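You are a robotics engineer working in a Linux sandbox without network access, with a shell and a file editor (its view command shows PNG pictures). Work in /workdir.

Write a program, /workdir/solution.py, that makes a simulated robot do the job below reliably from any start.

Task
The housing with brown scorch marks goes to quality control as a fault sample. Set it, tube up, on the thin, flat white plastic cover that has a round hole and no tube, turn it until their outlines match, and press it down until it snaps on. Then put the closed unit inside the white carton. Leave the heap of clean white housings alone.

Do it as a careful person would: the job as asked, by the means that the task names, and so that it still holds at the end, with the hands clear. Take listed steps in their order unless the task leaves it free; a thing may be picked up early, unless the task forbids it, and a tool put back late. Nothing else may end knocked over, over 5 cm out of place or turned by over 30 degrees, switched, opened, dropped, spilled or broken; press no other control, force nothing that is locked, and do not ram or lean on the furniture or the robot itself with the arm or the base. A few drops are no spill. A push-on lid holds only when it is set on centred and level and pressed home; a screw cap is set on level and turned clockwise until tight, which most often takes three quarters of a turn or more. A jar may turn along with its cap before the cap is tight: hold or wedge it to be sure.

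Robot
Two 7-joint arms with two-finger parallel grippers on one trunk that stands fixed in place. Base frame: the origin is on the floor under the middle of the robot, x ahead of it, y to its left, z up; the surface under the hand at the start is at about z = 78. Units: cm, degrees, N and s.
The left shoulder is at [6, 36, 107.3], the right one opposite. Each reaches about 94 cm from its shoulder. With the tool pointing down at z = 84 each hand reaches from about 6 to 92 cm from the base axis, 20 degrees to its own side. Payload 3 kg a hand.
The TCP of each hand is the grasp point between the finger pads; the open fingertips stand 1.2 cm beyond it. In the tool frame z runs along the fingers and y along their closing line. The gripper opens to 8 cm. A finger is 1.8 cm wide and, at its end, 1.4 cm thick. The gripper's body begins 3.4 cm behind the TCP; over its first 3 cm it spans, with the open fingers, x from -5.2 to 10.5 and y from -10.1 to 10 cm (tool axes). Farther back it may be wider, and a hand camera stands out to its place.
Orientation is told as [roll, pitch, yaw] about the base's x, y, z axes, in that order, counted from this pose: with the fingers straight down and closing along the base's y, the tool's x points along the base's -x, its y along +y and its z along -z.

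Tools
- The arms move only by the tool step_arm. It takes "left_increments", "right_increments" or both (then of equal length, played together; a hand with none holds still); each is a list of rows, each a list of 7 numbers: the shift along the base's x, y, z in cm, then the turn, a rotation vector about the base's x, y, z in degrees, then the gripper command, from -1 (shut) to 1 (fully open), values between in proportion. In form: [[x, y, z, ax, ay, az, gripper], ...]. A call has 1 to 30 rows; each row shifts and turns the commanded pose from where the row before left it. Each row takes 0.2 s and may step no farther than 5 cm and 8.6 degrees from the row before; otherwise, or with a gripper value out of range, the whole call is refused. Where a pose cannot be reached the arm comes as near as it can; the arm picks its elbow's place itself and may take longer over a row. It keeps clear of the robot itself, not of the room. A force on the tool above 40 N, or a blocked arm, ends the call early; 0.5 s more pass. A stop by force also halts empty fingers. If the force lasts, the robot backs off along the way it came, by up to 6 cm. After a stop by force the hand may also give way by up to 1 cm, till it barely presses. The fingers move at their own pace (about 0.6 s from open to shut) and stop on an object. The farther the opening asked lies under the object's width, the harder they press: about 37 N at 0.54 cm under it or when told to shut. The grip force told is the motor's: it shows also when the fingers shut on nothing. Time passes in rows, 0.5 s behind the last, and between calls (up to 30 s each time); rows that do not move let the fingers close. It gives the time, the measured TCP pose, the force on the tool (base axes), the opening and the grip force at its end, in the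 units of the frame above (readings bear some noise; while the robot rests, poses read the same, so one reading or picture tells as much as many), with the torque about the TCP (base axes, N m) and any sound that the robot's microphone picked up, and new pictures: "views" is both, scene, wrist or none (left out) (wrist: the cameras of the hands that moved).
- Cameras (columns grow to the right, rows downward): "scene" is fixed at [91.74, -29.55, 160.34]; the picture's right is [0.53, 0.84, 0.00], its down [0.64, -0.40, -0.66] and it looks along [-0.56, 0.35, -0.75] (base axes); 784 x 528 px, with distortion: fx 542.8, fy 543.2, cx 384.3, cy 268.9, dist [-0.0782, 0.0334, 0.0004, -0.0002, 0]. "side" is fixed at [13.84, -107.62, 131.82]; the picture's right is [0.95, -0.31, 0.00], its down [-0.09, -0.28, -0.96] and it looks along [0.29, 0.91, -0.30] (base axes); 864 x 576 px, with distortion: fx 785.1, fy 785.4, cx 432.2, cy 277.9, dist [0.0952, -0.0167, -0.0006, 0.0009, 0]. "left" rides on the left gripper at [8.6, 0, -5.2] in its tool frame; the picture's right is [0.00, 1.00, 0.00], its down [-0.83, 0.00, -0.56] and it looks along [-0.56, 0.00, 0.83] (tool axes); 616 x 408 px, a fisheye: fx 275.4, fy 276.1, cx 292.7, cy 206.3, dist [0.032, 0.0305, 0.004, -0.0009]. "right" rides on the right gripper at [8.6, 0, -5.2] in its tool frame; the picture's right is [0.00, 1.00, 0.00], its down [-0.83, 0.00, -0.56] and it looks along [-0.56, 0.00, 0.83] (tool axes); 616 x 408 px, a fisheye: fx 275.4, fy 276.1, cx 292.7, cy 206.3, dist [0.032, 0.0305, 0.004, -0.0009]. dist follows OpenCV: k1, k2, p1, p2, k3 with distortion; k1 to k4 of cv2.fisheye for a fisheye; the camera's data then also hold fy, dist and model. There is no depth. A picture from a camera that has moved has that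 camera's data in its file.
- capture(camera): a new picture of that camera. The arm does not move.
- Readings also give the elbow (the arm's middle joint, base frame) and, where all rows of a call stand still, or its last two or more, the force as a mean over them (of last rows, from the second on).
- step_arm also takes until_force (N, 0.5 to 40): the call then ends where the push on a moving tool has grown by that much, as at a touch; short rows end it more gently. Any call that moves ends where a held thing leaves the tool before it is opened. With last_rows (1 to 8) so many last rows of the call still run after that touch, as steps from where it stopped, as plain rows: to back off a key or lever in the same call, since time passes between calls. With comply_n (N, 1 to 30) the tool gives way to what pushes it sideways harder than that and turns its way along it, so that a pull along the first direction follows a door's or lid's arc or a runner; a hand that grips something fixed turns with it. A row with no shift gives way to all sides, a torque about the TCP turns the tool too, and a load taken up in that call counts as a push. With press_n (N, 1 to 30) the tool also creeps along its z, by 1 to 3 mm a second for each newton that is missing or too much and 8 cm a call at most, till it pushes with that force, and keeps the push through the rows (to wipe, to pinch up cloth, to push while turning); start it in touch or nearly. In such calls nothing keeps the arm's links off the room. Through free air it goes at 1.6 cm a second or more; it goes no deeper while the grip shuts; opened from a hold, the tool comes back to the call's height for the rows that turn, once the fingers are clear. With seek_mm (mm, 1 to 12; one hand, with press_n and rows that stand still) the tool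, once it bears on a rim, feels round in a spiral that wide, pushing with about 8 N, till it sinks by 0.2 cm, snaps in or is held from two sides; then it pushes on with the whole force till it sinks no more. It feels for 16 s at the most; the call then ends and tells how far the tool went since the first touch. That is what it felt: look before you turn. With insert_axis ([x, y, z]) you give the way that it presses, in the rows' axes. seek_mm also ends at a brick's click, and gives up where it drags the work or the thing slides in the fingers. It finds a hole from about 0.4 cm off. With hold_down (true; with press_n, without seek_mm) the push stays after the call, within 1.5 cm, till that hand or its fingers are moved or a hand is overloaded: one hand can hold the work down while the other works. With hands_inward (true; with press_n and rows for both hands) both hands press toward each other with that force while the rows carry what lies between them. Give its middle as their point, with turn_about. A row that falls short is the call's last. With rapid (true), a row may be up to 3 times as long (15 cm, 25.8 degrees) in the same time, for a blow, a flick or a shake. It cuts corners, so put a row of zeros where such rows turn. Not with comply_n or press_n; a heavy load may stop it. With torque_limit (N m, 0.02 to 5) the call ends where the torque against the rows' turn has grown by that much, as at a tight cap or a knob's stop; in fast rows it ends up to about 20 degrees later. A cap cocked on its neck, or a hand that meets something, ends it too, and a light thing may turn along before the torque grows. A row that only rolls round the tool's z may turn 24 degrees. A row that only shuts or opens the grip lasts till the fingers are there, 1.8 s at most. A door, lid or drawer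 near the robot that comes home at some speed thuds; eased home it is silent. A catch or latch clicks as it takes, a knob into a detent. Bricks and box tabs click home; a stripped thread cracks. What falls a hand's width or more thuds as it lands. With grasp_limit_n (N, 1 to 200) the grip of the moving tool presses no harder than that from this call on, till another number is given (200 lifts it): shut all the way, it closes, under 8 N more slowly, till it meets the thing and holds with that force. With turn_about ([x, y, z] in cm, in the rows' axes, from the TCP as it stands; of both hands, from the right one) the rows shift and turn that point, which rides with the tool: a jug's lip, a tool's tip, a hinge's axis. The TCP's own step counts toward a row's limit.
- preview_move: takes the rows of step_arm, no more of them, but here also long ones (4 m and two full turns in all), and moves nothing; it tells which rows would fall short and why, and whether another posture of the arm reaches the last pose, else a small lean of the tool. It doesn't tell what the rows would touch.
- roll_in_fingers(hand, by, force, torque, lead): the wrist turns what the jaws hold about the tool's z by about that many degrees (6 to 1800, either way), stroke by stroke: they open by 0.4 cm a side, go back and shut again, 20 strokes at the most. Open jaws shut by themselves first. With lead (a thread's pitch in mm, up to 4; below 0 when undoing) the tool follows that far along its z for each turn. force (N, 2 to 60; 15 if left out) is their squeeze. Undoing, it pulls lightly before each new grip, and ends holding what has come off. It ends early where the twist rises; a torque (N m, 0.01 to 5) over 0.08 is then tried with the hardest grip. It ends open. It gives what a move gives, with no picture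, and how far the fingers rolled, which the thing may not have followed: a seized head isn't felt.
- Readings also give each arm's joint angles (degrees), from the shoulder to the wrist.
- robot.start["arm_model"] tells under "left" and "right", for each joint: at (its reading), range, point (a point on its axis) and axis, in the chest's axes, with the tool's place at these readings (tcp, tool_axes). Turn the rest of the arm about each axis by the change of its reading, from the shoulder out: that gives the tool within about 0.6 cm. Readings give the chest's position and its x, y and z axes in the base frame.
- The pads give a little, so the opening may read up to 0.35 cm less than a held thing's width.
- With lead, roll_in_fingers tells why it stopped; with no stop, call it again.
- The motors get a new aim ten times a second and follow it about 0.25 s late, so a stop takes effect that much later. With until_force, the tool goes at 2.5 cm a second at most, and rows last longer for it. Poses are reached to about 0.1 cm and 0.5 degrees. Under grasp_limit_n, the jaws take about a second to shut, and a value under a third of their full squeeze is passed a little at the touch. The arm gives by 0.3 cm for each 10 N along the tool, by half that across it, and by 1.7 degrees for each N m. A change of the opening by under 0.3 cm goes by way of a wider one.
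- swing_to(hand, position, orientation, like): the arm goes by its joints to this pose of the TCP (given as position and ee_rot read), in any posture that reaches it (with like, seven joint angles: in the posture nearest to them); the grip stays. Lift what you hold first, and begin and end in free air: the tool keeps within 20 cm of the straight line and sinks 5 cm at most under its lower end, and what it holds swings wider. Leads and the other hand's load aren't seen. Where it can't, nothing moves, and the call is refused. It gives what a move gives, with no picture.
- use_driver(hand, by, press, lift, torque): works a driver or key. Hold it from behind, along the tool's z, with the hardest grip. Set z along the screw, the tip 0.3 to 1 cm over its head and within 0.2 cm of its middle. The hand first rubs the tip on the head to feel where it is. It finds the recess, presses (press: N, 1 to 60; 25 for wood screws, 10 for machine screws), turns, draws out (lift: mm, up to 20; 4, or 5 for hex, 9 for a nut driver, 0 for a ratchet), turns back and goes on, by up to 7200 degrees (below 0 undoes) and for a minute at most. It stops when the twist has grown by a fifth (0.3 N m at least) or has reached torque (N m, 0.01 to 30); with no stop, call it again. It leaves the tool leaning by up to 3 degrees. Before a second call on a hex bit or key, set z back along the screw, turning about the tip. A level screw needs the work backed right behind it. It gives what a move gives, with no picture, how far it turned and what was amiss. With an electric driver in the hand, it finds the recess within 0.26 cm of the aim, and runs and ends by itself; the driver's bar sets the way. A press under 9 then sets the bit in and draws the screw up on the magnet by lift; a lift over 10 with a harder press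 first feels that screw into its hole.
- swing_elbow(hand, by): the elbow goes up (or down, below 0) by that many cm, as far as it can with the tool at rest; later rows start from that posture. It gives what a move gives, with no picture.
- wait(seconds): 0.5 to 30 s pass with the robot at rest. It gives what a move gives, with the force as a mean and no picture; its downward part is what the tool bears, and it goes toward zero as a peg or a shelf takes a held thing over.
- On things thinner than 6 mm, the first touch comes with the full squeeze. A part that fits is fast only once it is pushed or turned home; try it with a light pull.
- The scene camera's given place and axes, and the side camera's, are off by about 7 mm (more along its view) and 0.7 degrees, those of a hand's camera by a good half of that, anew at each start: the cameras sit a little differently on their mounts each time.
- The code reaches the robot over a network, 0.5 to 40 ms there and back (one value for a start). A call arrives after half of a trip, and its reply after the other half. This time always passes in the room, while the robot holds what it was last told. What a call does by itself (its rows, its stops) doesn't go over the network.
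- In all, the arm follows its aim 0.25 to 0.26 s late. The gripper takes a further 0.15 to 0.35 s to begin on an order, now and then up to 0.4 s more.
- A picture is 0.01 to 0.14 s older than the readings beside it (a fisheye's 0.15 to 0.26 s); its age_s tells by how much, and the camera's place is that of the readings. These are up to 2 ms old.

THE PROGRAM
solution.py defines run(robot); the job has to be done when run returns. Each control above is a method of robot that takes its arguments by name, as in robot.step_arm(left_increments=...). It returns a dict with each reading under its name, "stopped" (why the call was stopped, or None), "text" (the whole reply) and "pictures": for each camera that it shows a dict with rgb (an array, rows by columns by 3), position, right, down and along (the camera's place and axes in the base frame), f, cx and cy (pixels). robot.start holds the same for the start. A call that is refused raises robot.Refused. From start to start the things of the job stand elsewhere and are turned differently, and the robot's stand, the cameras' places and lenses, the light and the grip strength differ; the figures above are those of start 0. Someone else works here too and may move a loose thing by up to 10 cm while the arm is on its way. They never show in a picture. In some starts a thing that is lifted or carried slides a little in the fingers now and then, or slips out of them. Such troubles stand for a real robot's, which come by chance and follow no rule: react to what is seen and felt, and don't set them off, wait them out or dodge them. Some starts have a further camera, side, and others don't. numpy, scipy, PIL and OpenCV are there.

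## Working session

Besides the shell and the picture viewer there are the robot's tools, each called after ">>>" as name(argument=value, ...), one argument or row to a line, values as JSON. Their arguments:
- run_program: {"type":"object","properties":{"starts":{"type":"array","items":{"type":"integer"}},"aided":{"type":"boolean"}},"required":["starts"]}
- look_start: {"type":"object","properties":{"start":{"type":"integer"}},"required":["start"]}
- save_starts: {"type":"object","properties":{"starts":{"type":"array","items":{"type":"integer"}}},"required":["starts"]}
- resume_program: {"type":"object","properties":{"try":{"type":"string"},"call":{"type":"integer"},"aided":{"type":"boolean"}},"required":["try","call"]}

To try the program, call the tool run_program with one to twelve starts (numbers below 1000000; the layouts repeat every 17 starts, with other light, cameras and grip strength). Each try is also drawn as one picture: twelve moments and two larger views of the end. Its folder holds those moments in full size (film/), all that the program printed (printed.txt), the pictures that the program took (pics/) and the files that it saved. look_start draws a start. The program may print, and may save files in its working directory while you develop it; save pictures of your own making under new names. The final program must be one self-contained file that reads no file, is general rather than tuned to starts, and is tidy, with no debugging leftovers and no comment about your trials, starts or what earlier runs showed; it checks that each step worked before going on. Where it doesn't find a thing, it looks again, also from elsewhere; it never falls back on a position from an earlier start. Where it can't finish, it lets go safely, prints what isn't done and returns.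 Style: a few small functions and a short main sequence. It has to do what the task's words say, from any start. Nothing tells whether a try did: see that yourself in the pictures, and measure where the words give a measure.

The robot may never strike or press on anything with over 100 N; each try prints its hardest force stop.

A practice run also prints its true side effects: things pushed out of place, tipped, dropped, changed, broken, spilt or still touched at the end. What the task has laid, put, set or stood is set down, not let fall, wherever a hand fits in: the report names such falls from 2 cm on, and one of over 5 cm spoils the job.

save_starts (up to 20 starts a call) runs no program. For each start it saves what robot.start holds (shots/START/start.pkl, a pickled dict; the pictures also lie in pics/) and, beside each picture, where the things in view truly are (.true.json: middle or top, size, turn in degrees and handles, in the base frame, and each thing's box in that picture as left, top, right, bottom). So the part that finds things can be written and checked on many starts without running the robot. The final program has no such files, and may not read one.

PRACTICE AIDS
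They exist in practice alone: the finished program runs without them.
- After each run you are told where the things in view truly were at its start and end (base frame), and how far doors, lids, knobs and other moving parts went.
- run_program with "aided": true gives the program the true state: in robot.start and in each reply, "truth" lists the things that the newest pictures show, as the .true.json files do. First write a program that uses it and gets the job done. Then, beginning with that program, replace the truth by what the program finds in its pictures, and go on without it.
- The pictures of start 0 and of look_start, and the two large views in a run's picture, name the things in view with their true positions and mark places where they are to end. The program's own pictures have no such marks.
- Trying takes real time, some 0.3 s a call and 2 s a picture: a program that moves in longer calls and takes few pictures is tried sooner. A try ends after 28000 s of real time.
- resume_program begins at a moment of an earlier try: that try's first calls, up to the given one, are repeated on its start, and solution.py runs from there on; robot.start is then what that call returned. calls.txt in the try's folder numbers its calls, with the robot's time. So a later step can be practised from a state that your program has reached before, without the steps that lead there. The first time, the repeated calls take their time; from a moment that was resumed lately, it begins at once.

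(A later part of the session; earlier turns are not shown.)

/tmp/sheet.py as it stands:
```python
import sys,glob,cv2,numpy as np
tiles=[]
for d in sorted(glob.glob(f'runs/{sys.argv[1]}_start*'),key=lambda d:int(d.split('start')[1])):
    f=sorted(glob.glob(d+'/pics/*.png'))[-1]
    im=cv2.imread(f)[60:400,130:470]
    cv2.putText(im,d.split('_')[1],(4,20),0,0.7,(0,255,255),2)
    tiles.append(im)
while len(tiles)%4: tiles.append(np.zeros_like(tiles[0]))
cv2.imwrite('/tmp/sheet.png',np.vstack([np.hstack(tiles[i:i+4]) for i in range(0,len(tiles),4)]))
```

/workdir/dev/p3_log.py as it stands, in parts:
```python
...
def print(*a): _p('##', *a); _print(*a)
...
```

View /tmp/sheet.png

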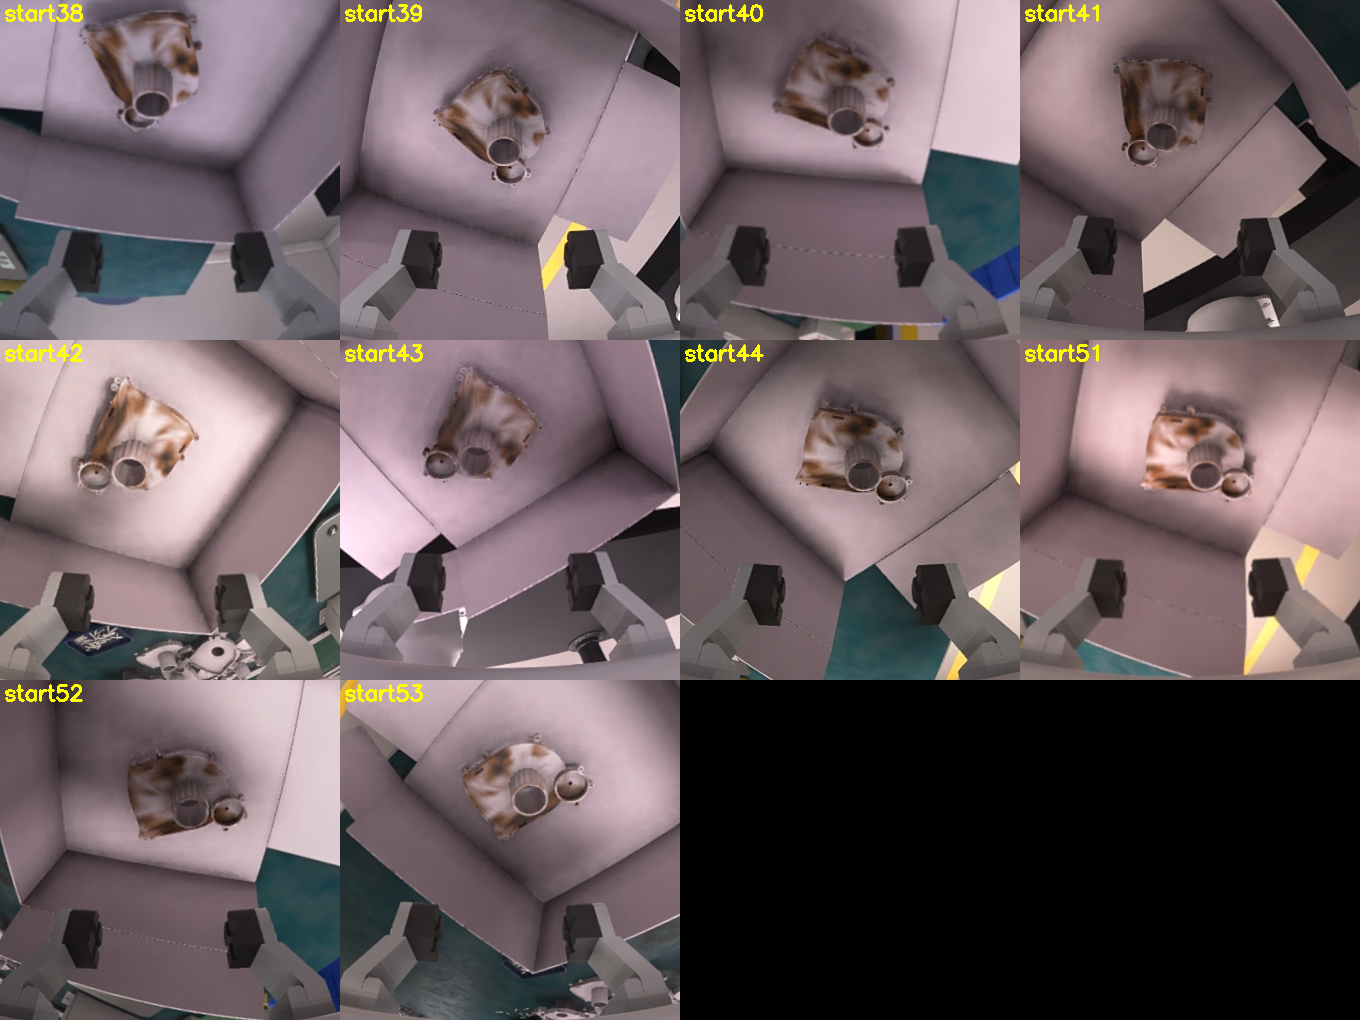

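>>> run_program(
  starts=[54,62,63,64,65,66,67,1003,20417,333331,777001,905112],
)

```text
start 54: the program ran to its end; ended at 138 s after 77 calls; force stops 0; side effects: none; picture: runs/028_start54/film.png
truly, at the start (base frame, cm): plastic cover middle [78.6, -14.5, 78.9], turned 19.0 degrees; white carton middle [59.8, 22.2, 82.6], turned -90.0 degrees; carton top flap middle [71.7, 22.4, 89.7], turned to -6.0 degrees (shut 90.0, open -6.0); carton side flap middle [49.0, 35.9, 82.1], turned to 14.0 degrees (shut 90.0, open 14.0); carton end flap middle [59.0, 36.6, 79.1], turned to 11.0 degrees (shut 90.0, open 12.0); bench scale tare button middle [70.4, 40.5, 79.9], slid to -0.0 (shut 0.0, open 0.2); scorched housing middle [63.0, -10.3, 79.7], turned -90.0 degrees; plastic housing middle [84.9, 18.2, 80.2], turned -56.0 degrees; plastic housing middle [87.3, 24.5, 79.7], turned -150.0 degrees; bench scale middle [79.0, 46.0, 78.9], turned -90.0 degrees; pin dish middle [70.0, 5.0, 78.7], turned -90.0 degrees; plastic housing middle [81.8, 9.9, 79.7], turned -81.0 degrees
truly, at the end (base frame, cm): plastic cover middle [58.3, 25.6, 79.1], turned 55.0 degrees; white carton middle [59.8, 22.2, 82.6], turned -90.0 degrees; carton top flap middle [71.7, 22.4, 89.7], turned to -6.0 degrees (shut 90.0, open -6.0); scorched housing middle [57.4, 25.0, 81.6], turned 55.0 degrees; carton side flap middle [49.0, 35.9, 82.1], turned to 14.0 degrees (shut 90.0, open 14.0); carton end flap middle [59.0, 36.6, 79.1], turned to 10.9 degrees (shut 90.0, open 12.0); bench scale tare button middle [70.4, 40.5, 79.9], slid to -0.0 (shut 0.0, open 0.2); steel pin middle [68.4, 7.6, 78.6], turned 57.0 degrees; steel pin middle [69.6, 7.6, 78.6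], turned 13.0 degrees; steel pin middle [69.7, 6.9, 78.9], turned 166.0 degrees; steel pin middle [68.7, 6.1, 78.6], turned -159.0 degrees; steel pin middle [68.3, 5.6, 78.6], turned -131.0 degrees; steel pin middle [71.2, 7.2, 78.8], turned -13.0 degrees; steel pin middle [71.3, 7.3, 78.6], turned -118.0 degrees; steel pin middle [70.4, 6.5, 78.6], turned -163.0 degrees; steel pin middle [70.0, 5.6, 78.6], turned -146.0 degrees
truly, parts that move: carton top flap turns from 90 (shut) to -6 (open) degrees: -6 at the start, -6 to -6 on the way, -6 at the end; carton side flap turns from 90 (shut) to 14 (open) degrees: 14 at the start, 14 to 14 on the way, 14 at the end; carton end flap turns from 90 (shut) to 12 (open) degrees: 11 at the start, 10.9 to 11 on the way, 10.9 at the end; bench scale tare button slides from 0 (shut) to 2 (open) mm: -0 at the start, -0 to -0 on the way, -0 at the end; press ram slides from -1 (shut) to 47 (open) mm: -0 at the start, -0 to -0 on the way, -0 at the end
Done: the closed unit lies in the carton.

start 62: the program ran to its end; ended at 327 s after 163 calls; force stops 0; side effects: none; picture: runs/028_start62/film.png
truly, at the start (base frame, cm): plastic cover middle [72.1, -21.3, 78.9], turned -112.0 degrees; white carton middle [71.2, 21.3, 82.6], turned -176.0 degrees; carton top flap middle [72.3, 9.4, 89.7], turned to -6.0 degrees (shut 90.0, open -6.0)
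truly, at the end (base frame, cm): plastic cover middle [72.4, 18.9, 79.1], turned -139.0 degrees; white carton middle [71.2, 21.3, 82.6], turned -176.0 degrees; carton top flap middle [72.3, 9.4, 89.7], turned to -6.0 degrees (shut 90.0, open -6.0); scorched housing middle [73.4, 19.3, 81.6], turned -139.0 degrees; carton end flap middle [85.4, 23.1, 79.4], turned to 14.7 degrees (shut 90.0, open 12.0); carton side flap middle [84.0, 33.0, 82.1], turned to 14.0 degrees (shut 90.0, open 14.0); steel pin middle [88.4, 12.8, 78.6], turned 7.0 degrees; steel pin middle [88.8, 13.0, 78.6], turned 2.0 degrees; pin dish middle [90.0, 15.0, 78.7], turned -90.0 degrees; steel pin middle [90.3, 13.9, 78.9], turned -6.0 degrees; steel pin middle [89.3, 12.4, 78.6], turned 179.0 degrees; steel pin middle [89.8, 12.8, 78.6], turned 10.0 degrees; steel pin middle [90.1, 13.2, 78.6], turned -160.0 degrees; steel pin middle [91.7, 13.9, 78.8], turned 41.0 degrees; steel pin middle [91.6, 13.2, 78.6], turned 130.0 degrees; steel pin middle [91.5, 12.1, 78.8], turned 38.0 degrees
truly, parts that move: carton top flap turns from 90 (shut) to -6 (open) degrees: -6 at the start, -6 to -6 on the way, -6 at the end; carton end flap turns from 90 (shut) to 12 (open) degrees: 14.7 at the start, 14.7 to 14.7 on the way, 14.7 at the end; carton side flap turns from 90 (shut) to 14 (open) degrees: 14 at the start, 14 to 14 on the way, 14 at the end; press ram slides from -1 (shut) to 47 (open) mm: -0 at the start, -0 to -0 on the way, -0 at the end; bench scale tare button slides from 0 (shut) to 2 (open) mm: -0 at the start, -0 to -0 on the way, -0 at the end
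Done: the closed unit lies in the carton.

start 63: the program ran to its end; ended at 123 s after 75 calls; force stops 0; side effects: none; picture: runs/028_start63/film.png
truly, at the start (base frame, cm): plastic cover middle [55.8, -17.1, 78.9], turned 168.0 degrees; white carton middle [63.4, 14.3, 82.6], turned -9.0 degrees; carton top flap middle [65.1, 26.1, 89.7], turned to -6.0 degrees (shut 90.0, open -6.0); carton side flap middle [48.2, 5.8, 82.1], turned to 14.0 degrees (shut 90.0, open 14.0); carton end flap middle [49.0, 15.9, 79.1], turned to 11.0 degrees (shut 90.0, open 12.0); steel pin middle [78.4, 7.6, 78.6], turned 57.0 degrees; steel pin middle [79.7, 6.9, 78.9], turned 166.0 degrees; steel pin middle [78.7, 6.1, 78.6], turned -159.0 degrees; steel pin middle [78.3, 5.6, 78.6], turned -131.0 degrees; steel pin middle [78.6, 4.7, 78.6], turned 87.0 degrees; steel pin middle [79.9, 5.3, 78.8], turned 151.0 degrees; steel pin middle [81.2, 7.2, 78.8], turned -13.0 degrees; steel pin middle [80.4, 6.5, 78.6], turned -163.0 degrees; steel pin middle [80.0, 5.6, 78.6], turned -146.0 degrees; steel pin middle [81.3, 7.3, 78.6], turned -118.0 degrees; pin dish middle [80.0, 5.0, 78.7], turned -90.0 degrees
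truly, at the end (base frame, cm): plastic cover middle [60.2, 17.0, 79.1], turned 171.0 degrees; white carton middle [63.4, 14.3, 82.6], turned -9.0 degrees; carton top flap middle [65.1, 26.1, 89.7], turned to -6.0 degrees (shut 90.0, open -6.0); scorched housing middle [61.2, 16.4, 81.6], turned 171.0 degrees; carton end flap middle [49.0, 15.9, 79.1], turned to 10.9 degrees (shut 90.0, open 12.0); carton side flap middle [48.2, 5.8, 82.1], turned to 14.0 degrees (shut 90.0, open 14.0); steel pin middle [78.4, 7.6, 78.6], turned 57.0 degrees; steel pin middle [78.7, 6.1, 78.6], turned -159.0 degrees; steel pin middle [78.3, 5.6, 78.6], turned -131.0 degrees; steel pin middle [79.7, 6.9, 78.9], turned 166.0 degrees; steel pin middle [78.6, 4.7, 78.6], turned 87.0 degrees; steel pin middle [79.9, 5.3, 78.8], turned 151.0 degrees; steel pin middle [80.4, 6.5, 78.6], turned -163.0 degrees; steel pin middle [80.0, 5.6, 78.6], turned -146.0 degrees; steel pin middle [81.2, 7.2, 78.8], turned -13.0 degrees; steel pin middle [78.4, 2.8, 78.6], turned 7.0 degrees
truly, parts that move: carton top flap turns from 90 (shut) to -6 (open) degrees: -6 at the start, -6 to -6 on the way, -6 at the end; carton side flap turns from 90 (shut) to 14 (open) degrees: 14 at the start, 14 to 14 on the way, 14 at the end; carton end flap turns from 90 (shut) to 12 (open) degrees: 11 at the start, 10.9 to 11 on the way, 10.9 at the end
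Done: the closed unit lies in the carton.

start 64: the program ran to its end; ended at 265 s after 145 calls; force stops 0; side effects: none; picture: runs/028_start64/film.png
truly, at the start (base frame, cm): plastic cover middle [65.8, -27.7, 78.9], turned -66.0 degrees; white carton middle [37.5, 36.9, 82.6], turned -89.0 degrees; carton top flap middle [49.4, 37.4, 89.7], turned to -6.0 degrees (shut 90.0, open -6.0); plastic housing middle [69.9, 23.2, 80.2], turned -56.0 degrees; plastic housing middle [72.3, 29.5, 79.7], turned -150.0 degrees; bench scale tare button middle [55.4, 45.5, 79.9], slid to -0.0 (shut 0.0, open 0.2); press ram middle [82.9, -7.0, 101.8], slid to -0.0 (shut -0.1, open 4.7); plastic housing middle [75.5, 20.0, 79.9], turned 123.0 degrees; plastic housing middle [72.5, 14.2, 81.8], turned 3.0 degrees; plastic housing middle [66.8, 14.9, 79.7], turned -81.0 degrees; plastic housing middle [81.1, 24.7, 81.5], turned 43.0 degrees; bench scale middle [64.0, 51.0, 78.9], turned -90.0 degrees; pin dish middle [55.0, 10.0, 78.7], turned -90.0 degrees; press lever middle [92.7, -13.4, 104.5], turned to -0.0 degrees (shut 0.0, open 128.0); direction switch middle [85.3, 48.6, 86.1], turned to 0.0 degrees (shut 0.0, open 90.0); plastic housing middle [70.5, 6.5, 79.7], turned 30.0 degrees
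truly, at the end (base frame, cm): plastic cover middle [40.1, 37.7, 79.1], turned -29.0 degrees; white carton middle [37.5, 36.9, 82.6], turned -89.0 degrees; carton top flap middle [49.4, 37.4, 89.7], turned to -6.0 degrees (shut 90.0, open -6.0); scorched housing middle [39.4, 38.6, 81.6], turned -29.0 degrees; carton end flap middle [36.5, 51.3, 79.1], turned to 10.9 degrees (shut 90.0, open 12.0); carton side flap middle [26.4, 50.4, 82.1], turned to 14.0 degrees (shut 90.0, open 14.0); bench scale tare button middle [55.4, 45.5, 79.9], slid to -0.0 (shut 0.0, open 0.2); bench scale middle [64.0, 51.0, 78.9], turned -90.0 degrees; plastic housing middle [69.9, 23.2, 80.2], turned -56.0 degrees; plastic housing middle [72.3, 29.5, 79.7], turned -150.0 degrees; pin dish middle [55.0, 10.0, 78.7], turned -90.0 degrees; sponge middle [60.0, 67.5, 79.6]; plastic housing middle [66.8, 14.9, 79.7], turned -81.0 degrees; rubber stamp middle [65.0, -71.0, 81.9], turned -90.0 degrees; empty tape core middle [69.5, -57.4, 78.5], turned -90.0 degrees
truly, parts that move: carton top flap turns from 90 (shut) to -6 (open) degrees: -6 at the start, -6 to -6 on the way, -6 at the end; bench scale tare button slides from 0 (shut) to 2 (open) mm: -0 at the start, -0 to -0 on the way, -0 at the end; press ram slides from -1 (shut) to 47 (open) mm: -0 at the start, -0 to -0 on the way, -0 at the end; press lever turns from 0 (shut) to 128 (open) degrees: -0 at the start, -0 to -0 on the way, -0 at the end; direction switch turns from 0 (shut) to 90 (open) degrees: 0 at the start, 0 to 0 on the way, 0 at the end; carton end flap turns from 90 (shut) to 12 (open) degrees: 11 at the start, 10.9 to 11 on the way, 10.9 at the end; carton side flap turns from 90 (shut) to 14 (open) degrees: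 14 at the start, 14 to 14 on the way, 14 at the end
Setback: the tube is not between the fingers.
Done: the closed unit lies in the carton.

start 65: the program ran to its end; ended at 200 s after 110 calls; force stops 0; side effects: none; picture: runs/028_start65/film.png
truly, at the start (base frame, cm): plastic cover middle [64.7, -39.5, 78.9], turned -31.0 degrees; white carton middle [47.5, 38.7, 82.6], turned -30.0 degrees; carton top flap middle [53.2, 49.1, 89.7], turned to -6.0 degrees (shut 90.0, open -6.0); scorched housing middle [63.0, -5.3, 79.7], turned -90.0 degrees; carton side flap middle [30.3, 36.0, 82.1], turned to 14.0 degrees (shut 90.0, open 14.0)
truly, at the end (base frame, cm): plastic cover middle [47.8, 41.9, 79.1], turned 67.0 degrees; white carton middle [47.5, 38.7, 82.6], turned -30.0 degrees; carton top flap middle [53.2, 49.1, 89.7], turned to -6.0 degrees (shut 90.0, open -6.0); scorched housing middle [47.0, 41.1, 81.6], turned 66.0 degrees; carton end flap middle [34.6, 45.1, 79.1], turned to 10.9 degrees (shut 90.0, open 12.0); carton side flap middle [30.3, 36.0, 82.1], turned to 14.0 degrees (shut 90.0, open 14.0); bench scale tare button middle [70.4, 45.5, 79.9], slid to -0.0 (shut 0.0, open 0.2); bench scale middle [79.0, 51.0, 78.9], turned -90.0 degrees; steel pin middle [69.7, 11.9, 78.9], turned 166.0 degrees; steel pin middle [71.2, 12.2, 78.8], turned -13.0 degrees; steel pin middle [69.9, 10.4, 78.8], turned 151.0 degrees; pin dish middle [70.0, 10.0, 78.7], turned -90.0 degrees; steel pin middle [71.1, 10.3, 78.6], turned 161.0 degrees; sponge middle [75.0, 67.5, 79.6]; steel pin middle [70.3, 8.9, 78.9], turned -6.0 degrees; steel pin middle [68.8, 7.9, 78.6], turned 2.0 degrees
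truly, parts that move: carton top flap turns from 90 (shut) to -6 (open) degrees: -6 at the start, -6 to -6 on the way, -6 at the end; carton side flap turns from 90 (shut) to 14 (open) degrees: 14 at the start, 14 to 14 on the way, 14 at the end; carton end flap turns from 90 (shut) to 12 (open) degrees: 11 at the start, 10.9 to 11 on the way, 10.9 at the end; press ram slides from -1 (shut) to 47 (open) mm: -0 at the start, -0 to -0 on the way, -0 at the end; bench scale tare button slides from 0 (shut) to 2 (open) mm: -0 at the start, -0 to -0 on the way, -0 at the end
Done: the closed unit lies in the carton.

start 66: the program ran to its end; ended at 137 s after 75 calls; force stops 0; side effects: none; picture: runs/028_start66/film.png
truly, at the start (base frame, cm): plastic cover middle [55.9, -34.3, 78.9], turned -152.0 degrees; white carton middle [55.4, 19.5, 82.6], turned -100.0 degrees; carton top flap middle [67.2, 17.7, 89.7], turned to -6.0 degrees (shut 90.0, open -6.0); carton end flap middle [57.1, 33.8, 79.1], turned to 11.0 degrees (shut 90.0, open 12.0); pin dish middle [75.0, 15.0, 78.7], turned -90.0 degrees; carton side flap middle [47.1, 34.8, 82.1], turned to 14.0 degrees (shut 90.0, open 14.0); scorched housing middle [68.0, -0.3, 79.7], turned -90.0 degrees; plastic housing middle [86.8, 19.9, 79.7], turned -81.0 degrees; plastic housing middle [89.9, 28.2, 80.2], turned -56.0 degrees; plastic housing middle [92.5, 19.2, 81.8], turned 3.0 degrees; plastic housing middle [90.5, 11.5, 79.7], turned 30.0 degrees; plastic housing middle [92.3, 34.5, 79.7], turned -150.0 degrees; bench scale tare button middle [75.4, 50.5, 79.9], slid to -0.0 (shut 0.0, open 0.2); plastic housing middle [95.5, 25.0, 79.9], turned 123.0 degrees
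truly, at the end (base frame, cm): plastic cover middle [54.9, 22.0, 79.1], turned -166.0 degrees; white carton middle [55.4, 19.5, 82.6], turned -100.0 degrees; carton top flap middle [67.2, 17.7, 89.7], turned to -6.0 degrees (shut 90.0, open -6.0); scorched housing middle [56.0, 21.8, 81.6], turned -166.0 degrees; carton end flap middle [57.1, 33.8, 79.1], turned to 10.9 degrees (shut 90.0, open 12.0); carton side flap middle [47.1, 34.8, 82.1], turned to 14.0 degrees (shut 90.0, open 14.0); pin dish middle [75.0, 15.0, 78.7], turned -90.0 degrees; plastic housing middle [86.8, 19.9, 79.7], turned -81.0 degrees; plastic housing middle [89.9, 28.2, 80.2], turned -56.0 degrees; bench scale tare button middle [75.4, 50.5, 79.9], slid to -0.0 (shut 0.0, open 0.2); plastic housing middle [90.5, 11.5, 79.7], turned 30.0 degrees; plastic housing middle [92.5, 19.2, 81.8], turned 3.0 degrees; plastic housing middle [92.3, 34.5, 79.7], turned -150.0 degrees; plastic housing middle [95.5, 25.0, 79.9], turned 123.0 degrees
truly, parts that move: carton top flap turns from 90 (shut) to -6 (open) degrees: -6 at the start, -6 to -6 on the way, -6 at the end; carton end flap turns from 90 (shut) to 12 (open) degrees: 11 at the start, 10.9 to 11 on the way, 10.9 at the end; carton side flap turns from 90 (shut) to 14 (open) degrees: 14 at the start, 14 to 14 on the way, 14 at the end; bench scale tare button slides from 0 (shut) to 2 (open) mm: -0 at the start, -0 to -0 on the way, -0 at the end; press ram slides from -1 (shut) to 47 (open) mm: -0 at the start, -0 to -0 on the way, -0 at the end
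Done: the closed unit lies in the carton.

start 67: the program ran to its end; ended at 137 s after 69 calls; force stops 0; side effects: none; picture: runs/028_start67/film.png
truly, at the start (base frame, cm): plastic cover middle [65.2, -28.8, 78.9], turned 70.0 degrees; white carton middle [56.0, 2.6, 82.6], turned 5.0 degrees; carton top flap middle [54.7, 14.5, 89.7], turned to -6.0 degrees (shut 90.0, open -6.0); carton side flap middle [43.4, -9.4, 82.1], turned to 14.0 degrees (shut 90.0, open 14.0); pin dish middle [80.0, 5.0, 78.7], turned -90.0 degrees
truly, at the end (base frame, cm): plastic cover middle [53.6, 5.0, 79.1], turned 156.0 degrees; white carton middle [56.0, 2.6, 82.6], turned 5.0 degrees; carton top flap middle [54.7, 14.5, 89.7], turned to -6.0 degrees (shut 90.0, open -6.0); scorched housing middle [54.4, 4.2, 81.6], turned 155.0 degrees; carton side flap middle [43.4, -9.4, 82.1], turned to 14.0 degrees (shut 90.0, open 14.0); carton end flap middle [41.7, 0.5, 79.1], turned to 10.9 degrees (shut 90.0, open 12.0); pin dish middle [80.0, 5.0, 78.7], turned -90.0 degrees; plastic housing middle [91.8, 9.9, 79.7], turned -81.0 degrees; plastic housing middle [95.5, 1.5, 79.7], turned 30.0 degrees
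truly, parts that move: carton top flap turns from 90 (shut) to -6 (open) degrees: -6 at the start, -6 to -6 on the way, -6 at the end; carton side flap turns from 90 (shut) to 14 (open) degrees: 14 at the start, 14 to 14 on the way, 14 at the end; press ram slides from -1 (shut) to 47 (open) mm: -0 at the start, -0 to -0 on the way, -0 at the end; carton end flap turns from 90 (shut) to 12 (open) degrees: 11 at the start, 10.9 to 11 on the way, 10.9 at the end; bench scale tare button slides from 0 (shut) to 2 (open) mm: -0 at the start, -0 to -0 on the way, -0 at the end
Done: the closed unit lies in the carton.

start 1003: the program ran to its end; ended at 122 s after 69 calls; force stops 0; side effects: none; picture: runs/028_start1003/film.png
truly, at the start (base frame, cm): plastic cover middle [53.3, -19.9, 78.9], turned 12.0 degrees; white carton middle [50.3, 16.2, 82.6], turned -9.0 degrees; carton top flap middle [51.9, 28.0, 89.7], turned to -6.0 degrees (shut 90.0, open -6.0); carton side flap middle [35.2, 7.6, 82.1], turned to 14.0 degrees (shut 90.0, open 14.0); carton end flap middle [35.9, 17.6, 79.1], turned to 11.0 degrees (shut 90.0, open 12.0); steel pin middle [73.4, 12.6, 78.6], turned 57.0 degrees; scorched housing middle [68.0, -5.3, 79.7], turned -90.0 degrees; steel pin middle [73.3, 10.6, 78.6], turned -131.0 degrees; steel pin middle [73.7, 11.1, 78.6], turned -159.0 degrees; steel pin middle [73.6, 9.7, 78.6], turned 87.0 degrees; steel pin middle [73.4, 7.8, 78.6], turned 7.0 degrees; steel pin middle [73.8, 7.9, 78.6], turned 2.0 degrees; pin dish middle [75.0, 10.0, 78.7], turned -90.0 degrees; steel pin middle [74.3, 7.3, 78.6], turned 179.0 degrees; steel pin middle [74.8, 7.8, 78.6], turned 10.0 degrees; steel pin middle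 [75.1, 8.2, 78.6], turned -160.0 degrees
truly, at the end (base frame, cm): plastic cover middle [49.2, 18.5, 79.1], turned 3.0 degrees; white carton middle [50.3, 16.2, 82.6], turned -9.0 degrees; carton top flap middle [51.9, 28.0, 89.7], turned to -6.0 degrees (shut 90.0, open -6.0); scorched housing middle [48.2, 18.8, 81.6], turned 3.0 degrees; carton end flap middle [35.9, 17.6, 79.1], turned to 10.9 degrees (shut 90.0, open 12.0); carton side flap middle [35.2, 7.6, 82.1], turned to 14.0 degrees (shut 90.0, open 14.0); steel pin middle [73.4, 12.6, 78.6], turned 57.0 degrees; steel pin middle [73.3, 10.6, 78.6], turned -131.0 degrees; steel pin middle [73.7, 11.1, 78.6], turned -159.0 degrees; steel pin middle [73.6, 9.7, 78.6], turned 87.0 degrees; steel pin middle [74.6, 12.6, 78.6], turned 13.0 degrees; steel pin middle [74.7, 11.9, 78.9], turned 166.0 degrees; steel pin middle [73.4, 7.8, 78.6], turned 7.0 degrees; steel pin middle [74.9, 10.4, 78.8], turned 151.0 degrees; steel pin middle [73.8, 7.9, 78.6], turned 2.0 degrees; steel pin middle [75.0, 10.6, 78.6], turned -146.0 degrees
truly, parts that move: carton top flap turns from 90 (shut) to -6 (open) degrees: -6 at the start, -6 to -6 on the way, -6 at the end; carton side flap turns from 90 (shut) to 14 (open) degrees: 14 at the start, 14 to 14 on the way, 14 at the end; carton end flap turns from 90 (shut) to 12 (open) degrees: 11 at the start, 10.9 to 11 on the way, 10.9 at the end
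Done: the closed unit lies in the carton.

start 20417: the program ran to its end; ended at 130 s after 75 calls; force stops 0; side effects: none; picture: runs/028_start20417/film.png
truly, at the start (base frame, cm): plastic cover middle [53.3, -19.9, 78.9], turned 12.0 degrees; white carton middle [50.3, 16.2, 82.6], turned -9.0 degrees; carton top flap middle [51.9, 28.0, 89.7], turned to -6.0 degrees (shut 90.0, open -6.0); carton side flap middle [35.2, 7.6, 82.1], turned to 14.0 degrees (shut 90.0, open 14.0); carton end flap middle [35.9, 17.6, 79.1], turned to 11.0 degrees (shut 90.0, open 12.0); scorched housing middle [68.0, -5.3, 79.7], turned -90.0 degrees; steel pin middle [73.4, 12.6, 78.6], turned 57.0 degrees; steel pin middle [73.3, 10.6, 78.6], turned -131.0 degrees; steel pin middle [73.7, 11.1, 78.6], turned -159.0 degrees; steel pin middle [73.6, 9.7, 78.6], turned 87.0 degrees; steel pin middle [74.7, 11.9, 78.9], turned 166.0 degrees; steel pin middle [73.4, 7.8, 78.6], turned 7.0 degrees; steel pin middle [74.6, 12.6, 78.6], turned 13.0 degrees; steel pin middle [73.8, 7.9, 78.6], turned 2.0 degrees; steel pin middle [74.9, 10.4, 78.8], turned 151.0 degrees; steel pin middle [75.0, 10.6, 78.6], turned -146.0 degrees
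truly, at the end (base frame, cm): plastic cover middle [51.2, 16.5, 79.1], turned 34.0 degrees; white carton middle [50.3, 16.2, 82.6], turned -9.0 degrees; carton top flap middle [51.9, 28.0, 89.7], turned to -6.0 degrees (shut 90.0, open -6.0); scorched housing middle [50.1, 16.3, 81.6], turned 33.0 degrees; carton side flap middle [35.2, 7.6, 82.1], turned to 14.0 degrees (shut 90.0, open 14.0); carton end flap middle [35.9, 17.6, 79.1], turned to 10.9 degrees (shut 90.0, open 12.0); steel pin middle [73.4, 12.6, 78.6], turned 57.0 degrees; steel pin middle [73.3, 10.6, 78.6], turned -131.0 degrees; steel pin middle [73.7, 11.1, 78.6], turned -159.0 degrees; steel pin middle [73.6, 9.7, 78.6], turned 87.0 degrees; steel pin middle [74.7, 11.9, 78.9], turned 166.0 degrees; steel pin middle [74.6, 12.6, 78.6], turned 13.0 degrees; steel pin middle [73.4, 7.8, 78.6], turned 7.0 degrees; steel pin middle [73.8, 7.9, 78.6], turned 2.0 degrees; steel pin middle [74.9, 10.4, 78.8], turned 151.0 degrees; steel pin middle [75.0, 10.6, 78.6], turned -146.0 degrees
truly, parts that move: carton top flap turns from 90 (shut) to -6 (open) degrees: -6 at the start, -6 to -6 on the way, -6 at the end; carton side flap turns from 90 (shut) to 14 (open) degrees: 14 at the start, 14 to 14 on the way, 14 at the end; carton end flap turns from 90 (shut) to 12 (open) degrees: 11 at the start, 10.9 to 11 on the way, 10.9 at the end
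Done: the closed unit lies in the carton.

start 333331: the program ran to its end; ended at 129 s after 77 calls; force stops 0; side effects: none; picture: runs/028_start333331/film.png
truly, at the start (base frame, cm): plastic cover middle [55.8, -17.1, 78.9], turned 168.0 degrees; white carton middle [63.4, 14.3, 82.6], turned -9.0 degrees; carton top flap middle [65.1, 26.1, 89.7], turned to -6.0 degrees (shut 90.0, open -6.0); carton side flap middle [48.2, 5.8, 82.1], turned to 14.0 degrees (shut 90.0, open 14.0); carton end flap middle [49.0, 15.9, 79.1], turned to 11.0 degrees (shut 90.0, open 12.0); steel pin middle [78.4, 7.6, 78.6], turned 57.0 degrees; steel pin middle [78.3, 5.6, 78.6], turned -131.0 degrees; steel pin middle [78.7, 6.1, 78.6], turned -159.0 degrees; steel pin middle [79.7, 6.9, 78.9], turned 166.0 degrees; steel pin middle [79.6, 7.6, 78.6], turned 13.0 degrees; steel pin middle [78.6, 4.7, 78.6], turned 87.0 degrees; steel pin middle [79.9, 5.4, 78.8], turned 151.0 degrees; steel pin middle [80.0, 5.6, 78.6], turned -146.0 degrees; steel pin middle [78.4, 2.8, 78.6], turned 7.0 degrees; steel pin middle [80.4, 6.6, 78.6], turned -163.0 degrees; steel pin middle [81.2, 7.3, 78.8], turned -13.0 degrees
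truly, at the end (base frame, cm): plastic cover middle [59.9, 14.8, 79.1], turned 178.0 degrees; white carton middle [63.4, 14.3, 82.6], turned -9.0 degrees; carton top flap middle [65.1, 26.1, 89.7], turned to -6.0 degrees (shut 90.0, open -6.0); scorched housing middle [60.9, 14.3, 81.6], turned 177.0 degrees; carton side flap middle [48.2, 5.9, 82.1], turned to 14.0 degrees (shut 90.0, open 14.0); carton end flap middle [49.0, 15.9, 79.1], turned to 10.9 degrees (shut 90.0, open 12.0); steel pin middle [78.4, 7.6, 78.6], turned 57.0 degrees; steel pin middle [78.3, 5.6, 78.6], turned -131.0 degrees; steel pin middle [78.7, 6.1, 78.6], turned -159.0 degrees; steel pin middle [79.6, 7.6, 78.6], turned 13.0 degrees; steel pin middle [79.7, 6.9, 78.9], turned 166.0 degrees; steel pin middle [78.6, 4.7, 78.6], turned 87.0 degrees; steel pin middle [79.9, 5.4, 78.8], turned 151.0 degrees; steel pin middle [80.0, 5.6, 78.6], turned -146.0 degrees; steel pin middle [80.4, 6.6, 78.6], turned -163.0 degrees; steel pin middle [78.4, 2.8, 78.6], turned 7.0 degrees
truly, parts that move: carton top flap turns from 90 (shut) to -6 (open) degrees: -6 at the start, -6 to -6 on the way, -6 at the end; carton side flap turns from 90 (shut) to 14 (open) degrees: 14 at the start, 14 to 14 on the way, 14 at the end; carton end flap turns from 90 (shut) to 12 (open) degrees: 11 at the start, 10.9 to 11 on the way, 10.9 at the end
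Done: the closed unit lies in the carton.

start 777001: the program ran to its end; ended at 200 s after 117 calls; force stops 0; side effects: none; picture: runs/028_start777001/film.png
truly, at the start (base frame, cm): plastic cover middle [65.2, -28.8, 78.9], turned 69.0 degrees; white carton middle [56.0, 2.6, 82.6], turned 5.0 degrees; carton top flap middle [54.7, 14.5, 89.7], turned to -6.0 degrees (shut 90.0, open -6.0); carton side flap middle [43.4, -9.4, 82.1], turned to 14.0 degrees (shut 90.0, open 14.0); carton end flap middle [41.7, 0.5, 79.1], turned to 11.0 degrees (shut 90.0, open 12.0); pin dish middle [80.0, 5.0, 78.7], turned -90.0 degrees
truly, at the end (base frame, cm): plastic cover middle [54.0, 5.1, 79.1], turned 151.0 degrees; white carton middle [56.0, 2.6, 82.6], turned 5.0 degrees; carton top flap middle [54.7, 14.5, 89.7], turned to -6.0 degrees (shut 90.0, open -6.0); scorched housing middle [54.7, 4.3, 81.6], turned 150.0 degrees; carton side flap middle [43.4, -9.4, 82.1], turned to 14.0 degrees (shut 90.0, open 14.0); carton end flap middle [41.7, 0.5, 79.1], turned to 10.9 degrees (shut 90.0, open 12.0); pin dish middle [80.0, 5.0, 78.7], turned -90.0 degrees; plastic housing middle [91.8, 9.9, 79.7], turned -81.0 degrees
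truly, parts that move: carton top flap turns from 90 (shut) to -6 (open) degrees: -6 at the start, -6 to -6 on the way, -6 at the end; carton side flap turns from 90 (shut) to 14 (open) degrees: 14 at the start, 14 to 14 on the way, 14 at the end; carton end flap turns from 90 (shut) to 12 (open) degrees: 11 at the start, 10.9 to 11 on the way, 10.9 at the end; bench scale tare button slides from 0 (shut) to 2 (open) mm: -0 at the start, -0 to -0 on the way, -0 at the end
Setback: the tube is not between the fingers.
Done: the closed unit lies in the carton.

start 905112: the program ran to its end; ended at 169 s after 92 calls; force stops 0; side effects: none; picture: runs/028_start905112/film.png
truly, at the start (base frame, cm): plastic cover middle [55.9, -34.3, 78.9], turned -151.0 degrees; white carton middle [55.4, 19.5, 82.6], turned -100.0 degrees; carton top flap middle [67.2, 17.7, 89.7], turned to -6.0 degrees (shut 90.0, open -6.0); carton side flap middle [47.1, 34.8, 82.1], turned to 14.0 degrees (shut 90.0, open 14.0); steel pin middle [73.4, 17.6, 78.6], turned 57.0 degrees; carton end flap middle [57.1, 33.8, 79.1], turned to 11.0 degrees (shut 90.0, open 12.0); steel pin middle [73.3, 15.6, 78.6], turned -131.0 degrees; steel pin middle [73.7, 16.1, 78.6], turned -159.0 degrees; steel pin middle [74.7, 16.9, 78.9], turned 166.0 degrees; steel pin middle [73.6, 14.7, 78.6], turned 87.0 degrees; steel pin middle [73.4, 12.8, 78.6], turned 7.0 degrees; steel pin middle [74.9, 15.4, 78.8], turned 151.0 degrees; steel pin middle [73.8, 13.0, 78.6], turned 2.0 degrees; steel pin middle [75.3, 13.9, 78.9], turned -6.0 degrees; steel pin middle [75.4, 16.6, 78.6], turned -163.0 degrees; steel pin middle [74.3, 12.4, 78.6], turned 179.0 degrees
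truly, at the end (base frame, cm): plastic cover middle [54.7, 20.7, 79.1], turned -8.0 degrees; white carton middle [55.4, 19.5, 82.6], turned -100.0 degrees; carton top flap middle [67.2, 17.7, 89.7], turned to -6.0 degrees (shut 90.0, open -6.0); scorched housing middle [53.7, 21.2, 81.6], turned -8.0 degrees; carton side flap middle [47.1, 34.8, 82.1], turned to 14.0 degrees (shut 90.0, open 14.0); carton end flap middle [57.1, 33.8, 79.1], turned to 10.9 degrees (shut 90.0, open 12.0); steel pin middle [73.4, 17.6, 78.6], turned 57.0 degrees; steel pin middle [73.3, 15.6, 78.6], turned -131.0 degrees; steel pin middle [73.7, 16.1, 78.6], turned -159.0 degrees; steel pin middle [73.6, 14.7, 78.6], turned 87.0 degrees; steel pin middle [74.7, 16.9, 78.9], turned 166.0 degrees; steel pin middle [73.4, 12.8, 78.6], turned 7.0 degrees; steel pin middle [74.9, 15.4, 78.8], turned 151.0 degrees; steel pin middle [73.8, 13.0, 78.6], turned 2.0 degrees; steel pin middle [75.4, 16.6, 78.6], turned -163.0 degrees; pin dish middle [75.0, 15.0, 78.7], turned -90.0 degrees
truly, parts that move: carton top flap turns from 90 (shut) to -6 (open) degrees: -6 at the start, -6 to -6 on the way, -6 at the end; carton side flap turns from 90 (shut) to 14 (open) degrees: 14 at the start, 14 to 14 on the way, 14 at the end; carton end flap turns from 90 (shut) to 12 (open) degrees: 11 at the start, 10.9 to 11 on the way, 10.9 at the end
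Setback: the tube is not between the fingers.
Done: the closed unit lies in the carton.
```

```bash
cd /workdir && python /tmp/sheet.py 028; python - <<'EOF'
import numpy as np
R={54:((58.3,25.6,79.1,55),(57.4,25.0,81.6,55),(59.8,22.2,-90)),
62:((72.4,18.9,79.1,-139),(73.4,19.3,81.6,-139),(71.2,21.3,-176)),
63:((60.2,17.0,79.1,171),(61.2,16.4,81.6,171),(63.4,14.3,-9)),
64:((40.1,37.7,79.1,-29),(39.4,38.6,81.6,-29),(37.5,36.9,-89)),
65:((47.8,41.9,79.1,67),(47.0,41.1,81.6,66),(47.5,38.7,-30)),
66:((54.9,22.0,79.1,-166),(56.0,21.8,81.6,-166),(55.4,19.5,-100)),
67:((53.6,5.0,79.1,156),(54.4,4.2,81.6,155),(56.0,2.6,5)),
1003:((49.2,18.5,79.1,3),(48.2,18.8,81.6,3),(50.3,16.2,-9)),
20417:((51.2,16.5,79.1,34),(50.1,16.3,81.6,33),(50.3,16.2,-9)),
333331:((59.9,14.8,79.1,178),(60.9,14.3,81.6,177),(63.4,14.3,-9)),
777001:((54.0,5.1,79.1,151),(54.7,4.3,81.6,150),(56.0,2.6,5)),
905112:((54.7,20.7,79.1,-8),(53.7,21.2,81.6,-8),(55.4,19.5,-100))}
def rot(v,a):
    a=np.radians(-a);return np.array([v[0]*np.cos(a)-v[1]*np.sin(a),v[0]*np.sin(a)+v[1]*np.cos(a)])
for k,(c,h,b) in R.items():
    print(k,'housing in cover frame',rot(np.subtract(h[:2],c[:2]),c[3]).round(2),round(h[2]-c[2],1),h[3]-c[3],'| cover in carton',rot(np.subtract(c[:2],b[:2]),b[2]).round(1))
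EOF
cmp solution.py runs/028_start54/solution.py && cmp solution.py runs/027_start38/solution.py && echo same
```

```text
54 housing in cover frame [-1.01  0.39] 2.5 0 | cover in carton [-3.4 -1.5]
62 housing in cover frame [-1.02  0.35] 2.5 0 | cover in carton [-1.   2.5]
63 housing in cover frame [-1.08  0.44] 2.5 0 | cover in carton [-3.6  2.2]
64 housing in cover frame [-1.05  0.45] 2.5 0 | cover in carton [-0.8  2.6]
65 housing in cover frame [-1.05  0.42] 2.5 -1 | cover in carton [-1.3  2.9]
66 housing in cover frame [-1.02  0.46] 2.5 0 | cover in carton [-2.4 -0.9]
67 housing in cover frame [-1.06  0.41] 2.5 -1 | cover in carton [-2.2  2.6]
1003 housing in cover frame [-0.98  0.35] 2.5 0 | cover in carton [-1.4  2.1]
20417 housing in cover frame [-1.02  0.45] 2.5 -1 | cover in carton [0.8 0.4]
333331 housing in cover frame [-1.02  0.46] 2.5 -1 | cover in carton [-3.5 -0.1]
777001 housing in cover frame [-1.    0.36] 2.5 -1 | cover in carton [-1.8  2.7]
905112 housing in cover frame [-1.06  0.36] 2.5 0 | cover in carton [-1.1 -0.9]
same
```

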